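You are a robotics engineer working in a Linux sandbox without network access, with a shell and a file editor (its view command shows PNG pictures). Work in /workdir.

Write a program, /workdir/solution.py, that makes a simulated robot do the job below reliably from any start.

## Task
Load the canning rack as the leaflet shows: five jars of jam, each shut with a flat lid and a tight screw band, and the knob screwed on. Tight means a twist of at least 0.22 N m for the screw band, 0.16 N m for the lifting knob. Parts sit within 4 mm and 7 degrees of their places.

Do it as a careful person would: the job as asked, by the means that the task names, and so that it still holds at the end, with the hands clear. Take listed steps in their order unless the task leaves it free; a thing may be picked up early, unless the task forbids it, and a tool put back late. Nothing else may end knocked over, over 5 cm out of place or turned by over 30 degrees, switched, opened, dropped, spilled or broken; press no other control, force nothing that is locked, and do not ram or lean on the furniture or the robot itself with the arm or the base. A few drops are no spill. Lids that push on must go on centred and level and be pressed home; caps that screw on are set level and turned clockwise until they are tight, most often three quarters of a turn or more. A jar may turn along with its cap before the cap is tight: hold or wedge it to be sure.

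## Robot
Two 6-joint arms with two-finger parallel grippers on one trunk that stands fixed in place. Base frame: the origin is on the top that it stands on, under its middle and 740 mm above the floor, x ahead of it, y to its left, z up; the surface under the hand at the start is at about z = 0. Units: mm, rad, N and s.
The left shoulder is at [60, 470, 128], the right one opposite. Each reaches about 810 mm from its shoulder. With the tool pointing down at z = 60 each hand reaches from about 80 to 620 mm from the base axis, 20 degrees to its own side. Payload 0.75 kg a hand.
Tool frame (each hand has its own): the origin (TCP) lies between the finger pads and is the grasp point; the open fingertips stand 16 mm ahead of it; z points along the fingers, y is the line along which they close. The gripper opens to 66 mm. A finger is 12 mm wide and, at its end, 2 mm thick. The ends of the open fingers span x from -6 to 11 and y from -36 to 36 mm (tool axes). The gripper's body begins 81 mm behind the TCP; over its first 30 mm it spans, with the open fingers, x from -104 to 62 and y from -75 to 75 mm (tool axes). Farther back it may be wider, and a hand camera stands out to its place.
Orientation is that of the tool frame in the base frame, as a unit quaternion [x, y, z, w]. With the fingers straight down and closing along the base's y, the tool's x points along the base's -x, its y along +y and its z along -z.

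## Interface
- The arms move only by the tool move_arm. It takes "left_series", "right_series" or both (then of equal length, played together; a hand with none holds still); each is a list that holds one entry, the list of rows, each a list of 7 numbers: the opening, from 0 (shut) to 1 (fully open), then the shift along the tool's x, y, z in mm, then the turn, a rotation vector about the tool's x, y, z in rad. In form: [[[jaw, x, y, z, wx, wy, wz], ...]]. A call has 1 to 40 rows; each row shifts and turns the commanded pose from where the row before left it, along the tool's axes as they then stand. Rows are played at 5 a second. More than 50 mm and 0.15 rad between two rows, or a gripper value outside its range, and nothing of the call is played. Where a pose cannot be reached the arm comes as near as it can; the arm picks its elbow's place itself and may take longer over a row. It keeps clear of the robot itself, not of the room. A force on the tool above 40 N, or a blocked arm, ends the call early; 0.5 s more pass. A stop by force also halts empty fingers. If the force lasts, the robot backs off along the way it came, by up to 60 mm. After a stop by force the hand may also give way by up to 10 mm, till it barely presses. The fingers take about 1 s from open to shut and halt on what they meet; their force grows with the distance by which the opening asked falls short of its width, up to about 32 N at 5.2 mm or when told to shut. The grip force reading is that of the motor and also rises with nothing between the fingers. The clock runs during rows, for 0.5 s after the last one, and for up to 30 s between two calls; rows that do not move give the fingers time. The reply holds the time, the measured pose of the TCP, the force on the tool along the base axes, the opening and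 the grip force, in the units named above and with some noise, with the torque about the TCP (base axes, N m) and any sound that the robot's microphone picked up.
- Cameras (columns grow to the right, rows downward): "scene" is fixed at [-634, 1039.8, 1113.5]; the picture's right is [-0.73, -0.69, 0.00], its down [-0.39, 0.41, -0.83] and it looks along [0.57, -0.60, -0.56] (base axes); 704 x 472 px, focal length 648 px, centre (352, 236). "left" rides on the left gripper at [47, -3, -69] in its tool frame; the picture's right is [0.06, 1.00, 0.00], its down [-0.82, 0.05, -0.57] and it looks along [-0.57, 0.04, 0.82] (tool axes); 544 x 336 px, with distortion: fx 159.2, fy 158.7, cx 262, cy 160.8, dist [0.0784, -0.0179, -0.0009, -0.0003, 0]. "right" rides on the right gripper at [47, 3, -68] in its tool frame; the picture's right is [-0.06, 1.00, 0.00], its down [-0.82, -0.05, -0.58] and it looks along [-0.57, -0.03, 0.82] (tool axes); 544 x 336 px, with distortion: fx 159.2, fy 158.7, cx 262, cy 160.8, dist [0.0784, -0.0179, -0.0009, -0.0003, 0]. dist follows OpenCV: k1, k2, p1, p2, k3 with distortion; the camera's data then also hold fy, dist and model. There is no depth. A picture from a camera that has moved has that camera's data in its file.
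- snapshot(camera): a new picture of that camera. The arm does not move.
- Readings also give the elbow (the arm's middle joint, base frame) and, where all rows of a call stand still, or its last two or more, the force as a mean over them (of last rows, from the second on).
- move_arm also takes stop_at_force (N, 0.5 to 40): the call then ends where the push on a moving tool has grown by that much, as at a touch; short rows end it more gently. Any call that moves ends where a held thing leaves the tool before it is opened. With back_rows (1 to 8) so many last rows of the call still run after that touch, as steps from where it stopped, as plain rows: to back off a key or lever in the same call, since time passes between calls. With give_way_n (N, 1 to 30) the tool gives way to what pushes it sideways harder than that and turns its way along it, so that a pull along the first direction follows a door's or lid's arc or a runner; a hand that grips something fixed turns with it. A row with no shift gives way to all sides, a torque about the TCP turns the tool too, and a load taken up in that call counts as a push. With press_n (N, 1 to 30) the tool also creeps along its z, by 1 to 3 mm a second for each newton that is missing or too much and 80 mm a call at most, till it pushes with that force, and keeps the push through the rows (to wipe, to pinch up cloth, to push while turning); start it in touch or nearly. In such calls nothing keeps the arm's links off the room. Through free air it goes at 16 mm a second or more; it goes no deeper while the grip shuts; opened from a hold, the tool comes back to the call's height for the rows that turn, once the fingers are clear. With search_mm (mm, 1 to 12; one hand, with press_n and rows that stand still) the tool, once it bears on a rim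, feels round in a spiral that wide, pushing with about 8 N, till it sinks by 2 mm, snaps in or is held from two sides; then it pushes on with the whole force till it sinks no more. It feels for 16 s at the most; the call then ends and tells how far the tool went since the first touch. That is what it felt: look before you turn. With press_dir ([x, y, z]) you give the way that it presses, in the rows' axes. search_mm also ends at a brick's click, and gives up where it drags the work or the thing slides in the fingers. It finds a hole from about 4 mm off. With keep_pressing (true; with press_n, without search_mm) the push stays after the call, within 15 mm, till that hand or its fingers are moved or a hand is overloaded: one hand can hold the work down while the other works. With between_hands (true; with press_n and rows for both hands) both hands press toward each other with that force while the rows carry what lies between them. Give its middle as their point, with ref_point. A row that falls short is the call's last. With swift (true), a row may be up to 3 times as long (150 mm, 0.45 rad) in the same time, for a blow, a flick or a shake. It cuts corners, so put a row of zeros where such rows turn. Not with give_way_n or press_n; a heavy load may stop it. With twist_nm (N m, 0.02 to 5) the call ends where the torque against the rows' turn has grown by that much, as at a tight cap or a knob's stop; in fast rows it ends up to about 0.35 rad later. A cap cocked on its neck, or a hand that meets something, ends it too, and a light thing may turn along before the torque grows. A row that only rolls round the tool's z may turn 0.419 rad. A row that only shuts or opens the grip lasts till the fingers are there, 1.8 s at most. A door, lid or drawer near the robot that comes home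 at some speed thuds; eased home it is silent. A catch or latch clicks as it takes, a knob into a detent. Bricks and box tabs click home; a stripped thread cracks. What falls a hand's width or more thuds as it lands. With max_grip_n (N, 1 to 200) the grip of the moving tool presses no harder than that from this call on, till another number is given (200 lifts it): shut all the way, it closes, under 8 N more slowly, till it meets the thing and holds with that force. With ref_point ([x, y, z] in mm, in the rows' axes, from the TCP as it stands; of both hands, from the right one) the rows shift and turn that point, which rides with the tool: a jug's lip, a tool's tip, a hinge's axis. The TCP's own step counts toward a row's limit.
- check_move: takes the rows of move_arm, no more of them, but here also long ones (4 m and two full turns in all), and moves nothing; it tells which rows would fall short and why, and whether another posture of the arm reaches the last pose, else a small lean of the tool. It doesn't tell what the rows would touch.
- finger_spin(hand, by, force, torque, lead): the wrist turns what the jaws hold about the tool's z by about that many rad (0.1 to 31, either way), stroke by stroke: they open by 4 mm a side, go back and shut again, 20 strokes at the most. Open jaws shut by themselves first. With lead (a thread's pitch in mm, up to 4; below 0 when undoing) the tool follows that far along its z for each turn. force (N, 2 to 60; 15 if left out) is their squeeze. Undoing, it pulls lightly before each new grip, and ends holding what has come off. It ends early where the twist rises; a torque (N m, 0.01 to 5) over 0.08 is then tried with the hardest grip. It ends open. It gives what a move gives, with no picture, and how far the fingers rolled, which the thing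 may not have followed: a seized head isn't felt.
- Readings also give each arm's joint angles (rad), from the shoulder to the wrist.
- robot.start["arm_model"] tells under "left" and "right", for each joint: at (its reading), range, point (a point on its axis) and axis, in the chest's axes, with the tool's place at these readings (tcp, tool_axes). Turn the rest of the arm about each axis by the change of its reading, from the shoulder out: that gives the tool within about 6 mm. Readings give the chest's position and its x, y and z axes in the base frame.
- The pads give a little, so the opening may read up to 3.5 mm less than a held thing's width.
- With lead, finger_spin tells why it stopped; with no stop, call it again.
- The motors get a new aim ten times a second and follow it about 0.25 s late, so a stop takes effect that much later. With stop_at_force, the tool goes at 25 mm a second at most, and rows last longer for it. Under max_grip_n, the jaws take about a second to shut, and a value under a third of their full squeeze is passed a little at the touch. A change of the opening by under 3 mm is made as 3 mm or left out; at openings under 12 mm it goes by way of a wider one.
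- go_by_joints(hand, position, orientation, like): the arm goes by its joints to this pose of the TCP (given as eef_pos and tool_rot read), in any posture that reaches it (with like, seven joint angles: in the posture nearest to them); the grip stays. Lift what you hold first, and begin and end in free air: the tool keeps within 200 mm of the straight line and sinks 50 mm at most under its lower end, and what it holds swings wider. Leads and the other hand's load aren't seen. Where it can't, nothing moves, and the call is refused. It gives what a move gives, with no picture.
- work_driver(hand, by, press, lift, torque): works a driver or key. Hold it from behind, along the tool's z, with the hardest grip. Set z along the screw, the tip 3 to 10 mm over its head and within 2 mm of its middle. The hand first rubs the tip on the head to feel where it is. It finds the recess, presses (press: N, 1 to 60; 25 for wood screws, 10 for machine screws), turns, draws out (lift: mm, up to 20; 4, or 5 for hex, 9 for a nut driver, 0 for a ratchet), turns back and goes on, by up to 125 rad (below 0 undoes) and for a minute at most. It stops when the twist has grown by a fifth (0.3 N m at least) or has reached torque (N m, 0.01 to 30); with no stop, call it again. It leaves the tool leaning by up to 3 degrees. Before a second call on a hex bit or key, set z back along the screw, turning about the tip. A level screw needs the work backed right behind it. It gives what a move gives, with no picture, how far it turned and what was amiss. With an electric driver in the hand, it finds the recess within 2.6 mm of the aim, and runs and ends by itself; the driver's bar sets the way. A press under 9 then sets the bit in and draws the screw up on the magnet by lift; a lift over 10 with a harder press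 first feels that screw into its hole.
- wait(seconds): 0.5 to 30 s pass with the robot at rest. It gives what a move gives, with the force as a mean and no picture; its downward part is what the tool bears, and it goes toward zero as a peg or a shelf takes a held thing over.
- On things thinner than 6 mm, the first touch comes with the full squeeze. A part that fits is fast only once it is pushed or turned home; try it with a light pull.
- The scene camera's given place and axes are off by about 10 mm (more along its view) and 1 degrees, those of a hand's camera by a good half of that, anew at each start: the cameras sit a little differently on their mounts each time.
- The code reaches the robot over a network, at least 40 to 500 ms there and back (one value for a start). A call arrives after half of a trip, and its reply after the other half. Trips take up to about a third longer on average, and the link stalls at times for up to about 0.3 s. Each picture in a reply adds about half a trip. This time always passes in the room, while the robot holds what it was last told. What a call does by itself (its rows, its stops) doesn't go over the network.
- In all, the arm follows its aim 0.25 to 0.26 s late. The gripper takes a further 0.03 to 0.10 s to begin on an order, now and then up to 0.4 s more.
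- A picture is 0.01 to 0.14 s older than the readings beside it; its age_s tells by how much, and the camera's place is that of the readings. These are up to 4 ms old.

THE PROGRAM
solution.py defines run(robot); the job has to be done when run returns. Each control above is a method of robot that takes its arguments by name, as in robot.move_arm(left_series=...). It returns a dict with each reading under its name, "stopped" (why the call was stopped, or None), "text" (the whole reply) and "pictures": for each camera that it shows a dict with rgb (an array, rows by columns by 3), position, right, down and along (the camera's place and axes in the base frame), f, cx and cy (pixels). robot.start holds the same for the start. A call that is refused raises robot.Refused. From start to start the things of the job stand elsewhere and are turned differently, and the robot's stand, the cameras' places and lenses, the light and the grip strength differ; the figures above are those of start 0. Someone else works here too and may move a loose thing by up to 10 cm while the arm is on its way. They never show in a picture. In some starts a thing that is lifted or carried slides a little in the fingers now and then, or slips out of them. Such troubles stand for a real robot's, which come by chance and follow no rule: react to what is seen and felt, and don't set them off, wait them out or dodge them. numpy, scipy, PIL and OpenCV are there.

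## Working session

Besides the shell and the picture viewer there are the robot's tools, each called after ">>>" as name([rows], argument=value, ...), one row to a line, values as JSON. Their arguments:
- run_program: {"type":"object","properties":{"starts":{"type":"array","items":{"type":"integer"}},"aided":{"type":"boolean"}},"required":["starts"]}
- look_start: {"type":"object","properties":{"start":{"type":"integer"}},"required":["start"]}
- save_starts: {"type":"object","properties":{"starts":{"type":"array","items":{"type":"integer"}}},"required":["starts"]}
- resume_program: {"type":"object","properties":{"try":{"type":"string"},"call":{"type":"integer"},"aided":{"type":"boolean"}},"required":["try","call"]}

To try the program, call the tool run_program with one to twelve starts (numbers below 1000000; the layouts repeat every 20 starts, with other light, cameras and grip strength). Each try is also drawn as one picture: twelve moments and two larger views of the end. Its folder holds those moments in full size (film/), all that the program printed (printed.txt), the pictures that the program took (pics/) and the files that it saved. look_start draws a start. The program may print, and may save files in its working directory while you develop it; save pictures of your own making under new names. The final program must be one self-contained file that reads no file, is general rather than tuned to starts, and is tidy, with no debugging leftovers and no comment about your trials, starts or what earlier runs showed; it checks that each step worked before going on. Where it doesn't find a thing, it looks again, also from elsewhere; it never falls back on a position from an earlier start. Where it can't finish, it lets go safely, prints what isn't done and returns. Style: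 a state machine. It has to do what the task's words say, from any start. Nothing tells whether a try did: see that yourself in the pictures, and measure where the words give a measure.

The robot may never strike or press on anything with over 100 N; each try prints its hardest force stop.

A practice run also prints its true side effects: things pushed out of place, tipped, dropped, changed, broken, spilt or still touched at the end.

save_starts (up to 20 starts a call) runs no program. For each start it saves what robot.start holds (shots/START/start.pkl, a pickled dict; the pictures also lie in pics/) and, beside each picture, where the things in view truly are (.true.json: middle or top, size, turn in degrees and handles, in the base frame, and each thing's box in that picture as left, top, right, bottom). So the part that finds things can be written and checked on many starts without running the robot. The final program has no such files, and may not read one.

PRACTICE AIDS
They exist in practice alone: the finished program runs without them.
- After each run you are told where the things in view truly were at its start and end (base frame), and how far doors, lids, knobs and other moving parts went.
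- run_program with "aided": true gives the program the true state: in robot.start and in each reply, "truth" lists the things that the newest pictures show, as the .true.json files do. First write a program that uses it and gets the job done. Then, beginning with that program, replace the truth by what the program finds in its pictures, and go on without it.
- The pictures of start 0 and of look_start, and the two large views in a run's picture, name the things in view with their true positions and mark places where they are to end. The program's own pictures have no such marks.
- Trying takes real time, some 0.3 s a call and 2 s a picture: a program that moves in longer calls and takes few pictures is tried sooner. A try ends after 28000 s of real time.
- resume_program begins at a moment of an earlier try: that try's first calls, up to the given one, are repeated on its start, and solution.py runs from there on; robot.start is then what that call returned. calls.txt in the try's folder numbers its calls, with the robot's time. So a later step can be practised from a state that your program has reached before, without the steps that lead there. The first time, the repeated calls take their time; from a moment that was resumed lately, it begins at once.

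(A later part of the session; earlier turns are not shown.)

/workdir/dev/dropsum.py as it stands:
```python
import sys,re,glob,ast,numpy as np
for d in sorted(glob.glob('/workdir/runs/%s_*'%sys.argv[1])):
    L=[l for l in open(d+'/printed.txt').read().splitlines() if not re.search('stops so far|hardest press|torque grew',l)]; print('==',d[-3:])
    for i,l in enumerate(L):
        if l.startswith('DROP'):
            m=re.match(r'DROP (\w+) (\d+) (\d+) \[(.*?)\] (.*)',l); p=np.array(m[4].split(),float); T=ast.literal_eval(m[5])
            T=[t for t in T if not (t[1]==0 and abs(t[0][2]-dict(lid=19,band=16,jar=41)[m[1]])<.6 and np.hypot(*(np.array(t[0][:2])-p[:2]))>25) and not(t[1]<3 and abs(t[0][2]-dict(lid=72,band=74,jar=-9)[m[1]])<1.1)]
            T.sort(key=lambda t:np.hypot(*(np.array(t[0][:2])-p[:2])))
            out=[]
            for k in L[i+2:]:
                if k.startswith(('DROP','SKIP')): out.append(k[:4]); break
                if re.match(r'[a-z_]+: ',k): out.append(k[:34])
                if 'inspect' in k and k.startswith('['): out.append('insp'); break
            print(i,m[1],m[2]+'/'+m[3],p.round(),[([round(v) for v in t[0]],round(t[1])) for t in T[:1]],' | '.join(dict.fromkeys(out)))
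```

>>> run_program(starts=[160,163,164,165,166,167], aided=true)

```text
start 160: the program ran to its end; ended at 462 s after 281 calls; force stops 0; side effects: none; picture: runs/027_start160/film.png
truly, at the start (base frame, mm): canning rack middle [404.0, -63.0, 50.0], turned -89.0 degrees; canning jar middle [288.0, -244.0, 41.0], turned 36.0 degrees; flat lid middle [291.0, 107.0, 19.0], turned 90.0 degrees; canning jar middle [383.0, -258.0, 41.0], turned 93.0 degrees; flat lid middle [375.0, 107.0, 19.0], turned 90.0 degrees; canning jar middle [492.0, -277.0, 41.0], turned -81.0 degrees; flat lid middle [459.0, 107.0, 19.0], turned 90.0 degrees; canning jar middle [302.0, -349.0, 41.0], turned 93.0 degrees; flat lid middle [291.0, 189.0, 19.0], turned 90.0 degrees; canning jar middle [388.0, -344.0, 41.0], turned 93.0 degrees; flat lid middle [375.0, 189.0, 19.0], turned 90.0 degrees; screw band middle [326.0, 266.0, 16.0], turned 90.0 degrees; screw band middle [510.0, 205.0, 13.0], turned 21.0 degrees; screw band middle [451.0, 306.0, 16.0], turned -166.0 degrees; screw band middle [461.0, 402.0, 13.0], turned -116.0 degrees; screw band middle [304.0, 370.0, 16.0], turned -16.0 degrees
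truly, at the end (base frame, mm): canning rack middle [213.0, -36.0, 50.0], turned -114.0 degrees; canning jar middle [259.0, 17.0, 39.0], turned 24.0 degrees; flat lid middle [291.0, 107.0, 19.0], turned 90.0 degrees; canning jar middle [396.0, -176.0, 27.0], turned 45.0 degrees; flat lid middle [375.0, 107.0, 19.0], turned 90.0 degrees; canning jar middle [276.0, -65.0, 39.0], turned 14.0 degrees; flat lid middle [459.0, 107.0, 19.0], turned 90.0 degrees; canning jar middle [177.0, 23.0, 39.0], turned -90.0 degrees; flat lid middle [291.0, 189.0, 19.0], turned 90.0 degrees; canning jar middle [435.0, -229.0, 35.0], turned 148.0 degrees; flat lid middle [375.0, 189.0, 19.0], turned 90.0 degrees; screw band middle [326.0, 266.0, 16.0], turned 90.0 degrees; screw band middle [510.0, 205.0, 13.0], turned 21.0 degrees; screw band middle [451.0, 306.0, 16.0], turned -166.0 degrees; screw band middle [461.0, 402.0, 13.0], turned -116.0 degrees; screw band middle [304.0, 370.0, 16.0], turned -16.0 degrees
                                                                                                                                                                                                                                                                                                                                                                                                                                                                                                                                                                                                                                                                                                                                                                                                                                                                                                                                                                                                                                                                                                                                                                                                                                                                                                                                                                                                                                       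                                                                                                                                                                                                                                                                                                                                                                                                                                                                                                                                                                                                                                                                                                                                                                                                                                                                                                                                                                                                                                                                                                                                                           .

start 163: the program ran to its end; ended at 474 s after 259 calls; force stops 1, the hardest at 46 N; side effects: none; picture: runs/027_start163/film.png
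truly, at the start (base frame, mm): canning rack middle [371.0, -35.0, 50.0], turned -93.0 degrees; canning jar middle [286.0, -203.0, 41.0], turned 88.0 degrees; flat lid middle [297.0, 153.0, 19.0], turned 87.0 degrees; canning jar middle [372.0, -206.0, 41.0], turned 88.0 degrees; flat lid middle [381.0, 149.0, 19.0], turned 87.0 degrees; canning jar middle [458.0, -209.0, 41.0], turned 88.0 degrees; flat lid middle [465.0, 145.0, 19.0], turned 87.0 degrees; canning jar middle [260.0, -317.0, 41.0], turned 20.0 degrees; flat lid middle [301.0, 235.0, 19.0], turned 87.0 degrees; canning jar middle [381.0, -333.0, 41.0], turned 56.0 degrees; flat lid middle [385.0, 231.0, 19.0], turned 87.0 degrees; screw band middle [306.0, 317.0, 16.0], turned 87.0 degrees; screw band middle [389.0, 313.0, 16.0], turned 87.0 degrees; screw band middle [510.0, 274.0, 16.0], turned -118.0 degrees; screw band middle [310.0, 399.0, 16.0], turned 87.0 degrees; screw band middle [396.0, 438.0, 14.0], turned 66.0 degrees
truly, at the end (base frame, mm): canning rack middle [231.0, -65.0, 50.0], turned -121.0 degrees; canning jar middle [284.0, -18.0, 39.0], turned 103.0 degrees; flat lid middle [297.0, 153.0, 19.0], turned 87.0 degrees; canning jar middle [288.0, -109.0, 48.0], turned 174.0 degrees; flat lid middle [381.0, 149.0, 19.0], turned 87.0 degrees; canning jar middle [471.0, -274.0, 35.0], turned 3.0 degrees; flat lid middle [465.0, 145.0, 19.0], turned 87.0 degrees; canning jar middle [204.0, -3.0, 39.0], turned 101.0 degrees; flat lid middle [301.0, 235.0, 19.0], turned 87.0 degrees; canning jar middle [405.0, -333.0, 35.0], turned 99.0 degrees; flat lid middle [385.0, 231.0, 19.0], turned 87.0 degrees; screw band middle [306.0, 317.0, 16.0], turned 87.0 degrees; screw band middle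 [389.0, 313.0, 16.0], turned 87.0 degrees; screw band middle [510.0, 274.0, 16.0], turned -118.0 degrees; screw band middle [310.0, 399.0, 16.0], turned 87.0 degrees; screw band middle [396.0, 438.0, 14.0], turned 66.0 degrees
                                                                                                                                                                                                                                                                                                                                                                                                                                                                                                                                                                                                                                                                                                                                                                                                                                                                                                                                                                                                                                                                                                                                                                                                                                                                                                                                                                                                                                                                                                                                                                                                                                                                                                                                                                                                                                                                                                                                                                                                                                                                                                                                                                                                                                                            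                                                                                                                                                                                                                                                                                                                                      .

start 164: the program ran to its end; ended at 467 s after 265 calls; force stops 0; side effects: none; picture: runs/027_start164/film.png
truly, at the start (base frame, mm): canning rack middle [338.0, -25.0, 50.0], turned -84.0 degrees; canning jar middle [186.0, -191.0, 39.0], turned 78.0 degrees; flat lid middle [240.0, 156.0, 19.0], turned 92.0 degrees; canning jar middle [323.0, -209.0, 41.0], turned 86.0 degrees; flat lid middle [324.0, 159.0, 19.0], turned 92.0 degrees; canning jar middle [409.0, -215.0, 41.0], turned 86.0 degrees; flat lid middle [408.0, 162.0, 19.0], turned 92.0 degrees; canning jar middle [258.0, -348.0, 38.0], turned 12.0 degrees; flat lid middle [237.0, 237.0, 19.0], turned 92.0 degrees; canning jar middle [355.0, -313.0, 41.0], turned 136.0 degrees; flat lid middle [321.0, 241.0, 19.0], turned 92.0 degrees; screw band middle [234.0, 319.0, 16.0], turned 92.0 degrees; screw band middle [318.0, 323.0, 16.0], turned 92.0 degrees; screw band middle [406.0, 282.0, 16.0], turned 123.0 degrees; screw band middle [225.0, 447.0, 14.0], turned -83.0 degrees; screw band middle [319.0, 451.0, 14.0], turned -28.0 degrees
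truly, at the end (base frame, mm): canning rack middle [199.0, -38.0, 50.0], turned -114.0 degrees; canning jar middle [290.0, -137.0, 27.0], turned 94.0 degrees; flat lid middle [240.0, 156.0, 19.0], turned 92.0 degrees; canning jar middle [246.0, 13.0, 39.0], turned 110.0 degrees; flat lid middle [324.0, 159.0, 19.0], turned 92.0 degrees; canning jar middle [165.0, 21.0, 39.0], turned 147.0 degrees; flat lid middle [408.0, 162.0, 19.0], turned 92.0 degrees; canning jar middle [263.0, -65.0, 39.0], turned 107.0 degrees; flat lid middle [237.0, 237.0, 19.0], turned 92.0 degrees; canning jar middle [278.0, -287.0, 35.0], turned 51.0 degrees; flat lid middle [321.0, 241.0, 19.0], turned 92.0 degrees; screw band middle [234.0, 319.0, 16.0], turned 92.0 degrees; screw band middle [318.0, 323.0, 16.0], turned 92.0 degrees; screw band middle [406.0, 282.0, 16.0], turned 123.0 degrees; screw band middle [225.0, 447.0, 14.0], turned -83.0 degrees; screw band middle [319.0, 451.0, 14.0], turned -28.0 degrees
                                                                                                                                                                                                                                                                                                                                                                                                                                                                                                                                                                                                                                                                                                                                                                                                                                                                                                                                                                                                                                                                                                                                                                                                                                                                                                                                                                                                                                        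                                                                                                                                                                                                                                                                                                                                                                                                                                                                                                                                                                                                                                                                                                                                                                                                                                                                                                                                                                                                                                                                                                                                                          .

start 165: the program ran to its end; ended at 600 s after 291 calls; force stops 0; side effects: none; picture: runs/027_start165/film.png
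truly, at the start (base frame, mm): canning rack middle [366.0, -64.0, 50.0], turned -92.0 degrees; canning jar middle [255.0, -227.0, 41.0], turned 40.0 degrees; flat lid middle [291.0, 107.0, 19.0], turned 90.0 degrees; canning jar middle [365.0, -247.0, 41.0], turned 93.0 degrees; flat lid middle [375.0, 107.0, 19.0], turned 90.0 degrees; canning jar middle [477.0, -254.0, 41.0], turned 134.0 degrees; flat lid middle [459.0, 107.0, 19.0], turned 90.0 degrees; canning jar middle [229.0, -376.0, 37.0], turned -144.0 degrees; flat lid middle [291.0, 189.0, 19.0], turned 90.0 degrees; canning jar middle [357.0, -361.0, 41.0], turned -107.0 degrees; flat lid middle [375.0, 189.0, 19.0], turned 90.0 degrees; screw band middle [275.0, 284.0, 16.0], turned -150.0 degrees; screw band middle [375.0, 271.0, 16.0], turned 90.0 degrees; screw band middle [473.0, 205.0, 16.0], turned 57.0 degrees; screw band middle [513.0, 314.0, 13.0], turned 52.0 degrees; screw band middle [380.0, 384.0, 16.0], turned -97.0 degrees
truly, at the end (base frame, mm): canning rack middle [208.0, -34.0, 50.0], turned -114.0 degrees; canning jar middle [254.0, 17.0, 39.0], turned 59.0 degrees; flat lid middle [291.0, 107.0, 19.0], turned 90.0 degrees; canning jar middle [326.0, -245.0, 35.0], turned 176.0 degrees; flat lid middle [375.0, 107.0, 19.0], turned 90.0 degrees; canning jar middle [174.0, 25.0, 39.0], turned -155.0 degrees; flat lid middle [459.0, 107.0, 19.0], turned 90.0 degrees; canning jar middle [270.0, -62.0, 39.0], turned 179.0 degrees; flat lid middle [291.0, 189.0, 19.0], turned 90.0 degrees; canning jar middle [147.0, -217.0, 27.0], turned -154.0 degrees; flat lid middle [375.0, 189.0, 19.0], turned 90.0 degrees; screw band middle [275.0, 284.0, 16.0], turned -150.0 degrees; screw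 band middle [375.0, 271.0, 16.0], turned 90.0 degrees; screw band middle [473.0, 205.0, 16.0], turned 57.0 degrees; screw band middle [513.0, 314.0, 13.0], turned 52.0 degrees; screw band middle [380.0, 384.0, 16.0], turned -97.0 degrees
                                                                                                                                                                                                                                                                                                                                                                                                                                                                                                                                                                                                                                                                                                                                                                                                                                                                                                                                                                                                                                                                                                                                                                                                                                                                                                                                                                                                                                                                                                                                                                                                                                                                                                                                                                                                                                                                                                                                                                                                                                                                                                                                                                                                                                                 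                                                                                                                                                                                                                                                                                                                                                 .

start 166: the program ran to its end; ended at 324 s after 211 calls; force stops 0; side effects: none; picture: runs/027_start166/film.png
truly, at the start (base frame, mm): canning rack middle [375.0, -65.0, 50.0], turned -90.0 degrees; canning jar middle [292.0, -241.0, 41.0], turned 78.0 degrees; flat lid middle [286.0, 103.0, 19.0], turned 91.0 degrees; canning jar middle [376.0, -259.0, 41.0], turned 78.0 degrees; flat lid middle [370.0, 104.0, 19.0], turned 91.0 degrees; canning jar middle [461.0, -276.0, 41.0], turned 78.0 degrees; flat lid middle [454.0, 105.0, 19.0], turned 91.0 degrees; canning jar middle [275.0, -325.0, 41.0], turned 78.0 degrees; flat lid middle [285.0, 185.0, 19.0], turned 91.0 degrees; canning jar middle [359.0, -343.0, 41.0], turned 78.0 degrees; flat lid middle [369.0, 186.0, 19.0], turned 91.0 degrees; screw band middle [285.0, 267.0, 16.0], turned 91.0 degrees; screw band middle [459.0, 180.0, 16.0], turned 157.0 degrees; screw band middle [443.0, 263.0, 16.0], turned 11.0 degrees; screw band middle [312.0, 339.0, 16.0], turned 4.0 degrees; screw band middle [396.0, 364.0, 16.0], turned -24.0 degrees
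truly, at the end (base frame, mm): canning rack middle [210.0, -41.0, 50.0], turned -115.0 degrees; canning jar middle [265.0, -69.0, 46.0], turned 72.0 degrees; flat lid middle [286.0, 103.0, 19.0], turned 91.0 degrees; canning jar middle [257.0, 10.0, 39.0], turned 123.0 degrees; flat lid middle [370.0, 104.0, 19.0], turned 91.0 degrees; canning jar middle [340.0, -303.0, 35.0], turned -29.0 degrees; flat lid middle [454.0, 105.0, 19.0], turned 91.0 degrees; canning jar middle [353.0, -87.0, 27.0], turned 80.0 degrees; flat lid middle [285.0, 185.0, 19.0], turned 91.0 degrees; canning jar middle [176.0, 19.0, 39.0], turned 153.0 degrees; flat lid middle [369.0, 186.0, 19.0], turned 91.0 degrees; screw band middle [285.0, 267.0, 16.0], turned 91.0 degrees; screw band middle [459.0, 180.0, 16.0], turned 157.0 degrees; screw band middle [443.0, 263.0, 16.0], turned 11.0 degrees; screw band middle [312.0, 339.0, 16.0], turned 4.0 degrees; screw band middle [396.0, 364.0, 16.0], turned -24.0 degrees
                                                                                                                                                                                                                                                                                                                                                                                                                                                                                                                                                                                                                                                                                                                                                                                                                                                                                                                                                                                                                                                                                                                                                                                                                                                                                                                                                                                                                                           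                                                                                                                                                                                                                                                                                                                                                                                                                                                                                                                                                                                                                                                                                                                                                                                                                                                                                                                                                                                                                                                                                                                                                       .

start 167: the program ran to its end; ended at 448 s after 301 calls; force stops 2, the hardest at 45 N; side effects: none; picture: runs/027_start167/film.png
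truly, at the start (base frame, mm): canning rack middle [325.0, -65.0, 50.0], turned -90.0 degrees; canning jar middle [233.0, -224.0, 41.0], turned 124.0 degrees; flat lid middle [238.0, 107.0, 19.0], turned 88.0 degrees; canning jar middle [336.0, -242.0, 41.0], turned 92.0 degrees; flat lid middle [322.0, 104.0, 19.0], turned 88.0 degrees; canning jar middle [446.0, -219.0, 41.0], turned 176.0 degrees; flat lid middle [406.0, 100.0, 19.0], turned 88.0 degrees; canning jar middle [200.0, -365.0, 38.0], turned -142.0 degrees; flat lid middle [242.0, 189.0, 19.0], turned 88.0 degrees; canning jar middle [384.0, -366.0, 41.0], turned 69.0 degrees; flat lid middle [326.0, 186.0, 19.0], turned 88.0 degrees; screw band middle [245.0, 271.0, 16.0], turned 88.0 degrees; screw band middle [329.0, 268.0, 16.0], turned 88.0 degrees; screw band middle [413.0, 279.0, 16.0], turned -151.0 degrees; screw band middle [218.0, 395.0, 12.0], turned -47.0 degrees; screw band middle [337.0, 390.0, 15.0], turned 128.0 degrees
truly, at the end (base frame, mm): canning rack middle [211.0, -41.0, 50.0], turned -113.0 degrees; canning jar middle [279.0, -62.0, 49.0], turned 138.0 degrees; flat lid middle [238.0, 107.0, 19.0], turned 88.0 degrees; canning jar middle [257.0, 11.0, 39.0], turned 121.0 degrees; flat lid middle [322.0, 104.0, 19.0], turned 88.0 degrees; canning jar middle [175.0, 17.0, 39.0], turned 138.0 degrees; flat lid middle [406.0, 100.0, 19.0], turned 88.0 degrees; canning jar middle [200.0, -365.0, 38.0], turned -142.0 degrees; flat lid middle [242.0, 189.0, 19.0], turned 88.0 degrees; canning jar middle [365.0, -137.0, 33.0], turned 105.0 degrees; flat lid middle [326.0, 186.0, 19.0], turned 88.0 degrees; screw band middle [245.0, 271.0, 16.0], turned 88.0 degrees; screw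 band middle [329.0, 268.0, 16.0], turned 88.0 degrees; screw band middle [413.0, 279.0, 16.0], turned -151.0 degrees; screw band middle [218.0, 395.0, 12.0], turned -47.0 degrees; screw band middle [337.0, 390.0, 15.0], turned 128.0 degrees
                                                                                                                                                                                                                                                                                                                                                                                                                                                                                                                                                                                                                                                                                                                                                                                                                                                                                                                                                                                                                                                                                                                                                                                                                                                                                                                                                                                                                                                                                                                                                                                                                                                                                                                                                                                                                                                                                                                                                                                                                                                                                                                                                                                                                                              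                                                                                                                                                                                                                                                                                                                                                    .
```

```bash
cd /workdir && python3 dev/dropsum.py 027 | cut -c1-170; grep -h "carry" runs/027_start160/printed.txt | head -8 | cut -c1-120
```

```text
== 160
22 jar 2/23 [ 284. -244.  141.] [([279, -254, 41], 0)] insp
62 jar 13/29 [ 332. -118.  100.] [([396, -176, 27], 92)] insp
103 jar 8/26 [ 383. -271.  144.] [([436, -229, 35], 92)] insp
== 163
23 jar 7/19 [ 294. -122.   99.] [([296, -142, 37], 13)] insp
62 jar 17/25 [261. -35. 145.] [([273, -74, 48], 50)] insp
115 jar 1/21 [ 456. -206.  115.] [([470, -274, 35], 92)] place: the right arm stopped on it | insp
== 164
23 jar 9/20 [ 214. -108.  150.] [([290, -137, 27], 90)] insp
64 jar 2/29 [ 422. -208.  150.] [([422, -212, 41], 0)] insp
103 jar 3/24 [ 365. -310.  146.] [([278, -287, 35], 90)] pick: the jar isn't where it was s | insp
== 165
22 jar 10/21 [ 277. -114.   99.] [([271, -136, 37], 11)] insp
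63 jar 12/32 [ 337. -143.  122.] [([326, -245, 35], 90)] pick: the right arm can't reach [  | insp
113 jar 18/26 [ 332. -158.  145.] [([326, -245, 35], 90)] insp
== 166
20 jar 15/21 [290. -49.  98.] [([265, -69, 46], 25)] insp
56 jar 18/30 [ 275. -111.  145.] [([265, -69, 46], 25)] insp
96 jar 2/24 [ 463. -264.  149.] [([340, -303, 35], 92)] find: no loose jar is to be seen w | SKIP
== 167
31 jar 13/20 [261. -72. 100.] [([278, -62, 48], 38)] insp
90 jar 3/30 [ 437. -211.  148.] [([445, -219, 41], 0)] insp
128 jar 21/27 [ 325. -133.  147.] [([355, -150, 33], 0)] place: the right arm stopped on it | insp
    carry [139. 106.  97.  97.  97.  97.  97. 107.] 0.0
    carry [140. 106.  98.  98.  98.  98.  98. 108.] 0.0
    carry [ 99.  99.  99.  99.  99.  98. 121. 153. 164. 142.] 22.106408781681154
    carry [144. 144. 144. 144. 144. 144. 143. 143. 151. 163. 151.] 36.00000061321667
    carry [143. 143. 143. 143. 142. 142. 142. 142. 142.] 36.00000402665353
    carry [145. 145. 146. 146. 146. 146. 145. 145. 145.] 36.00000824453221
```

```bash
cd /workdir && wc -l dev/p*.py dev/head.txt
```

```text
  111 dev/p1_base.py
  244 dev/p2_arm.py
  299 dev/p3_view.py
  214 dev/p4_things.py
  190 dev/p5_hand.py
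  805 dev/p6_job.py
    7 dev/pics.py
    7 dev/head.txt
 1877 total
```

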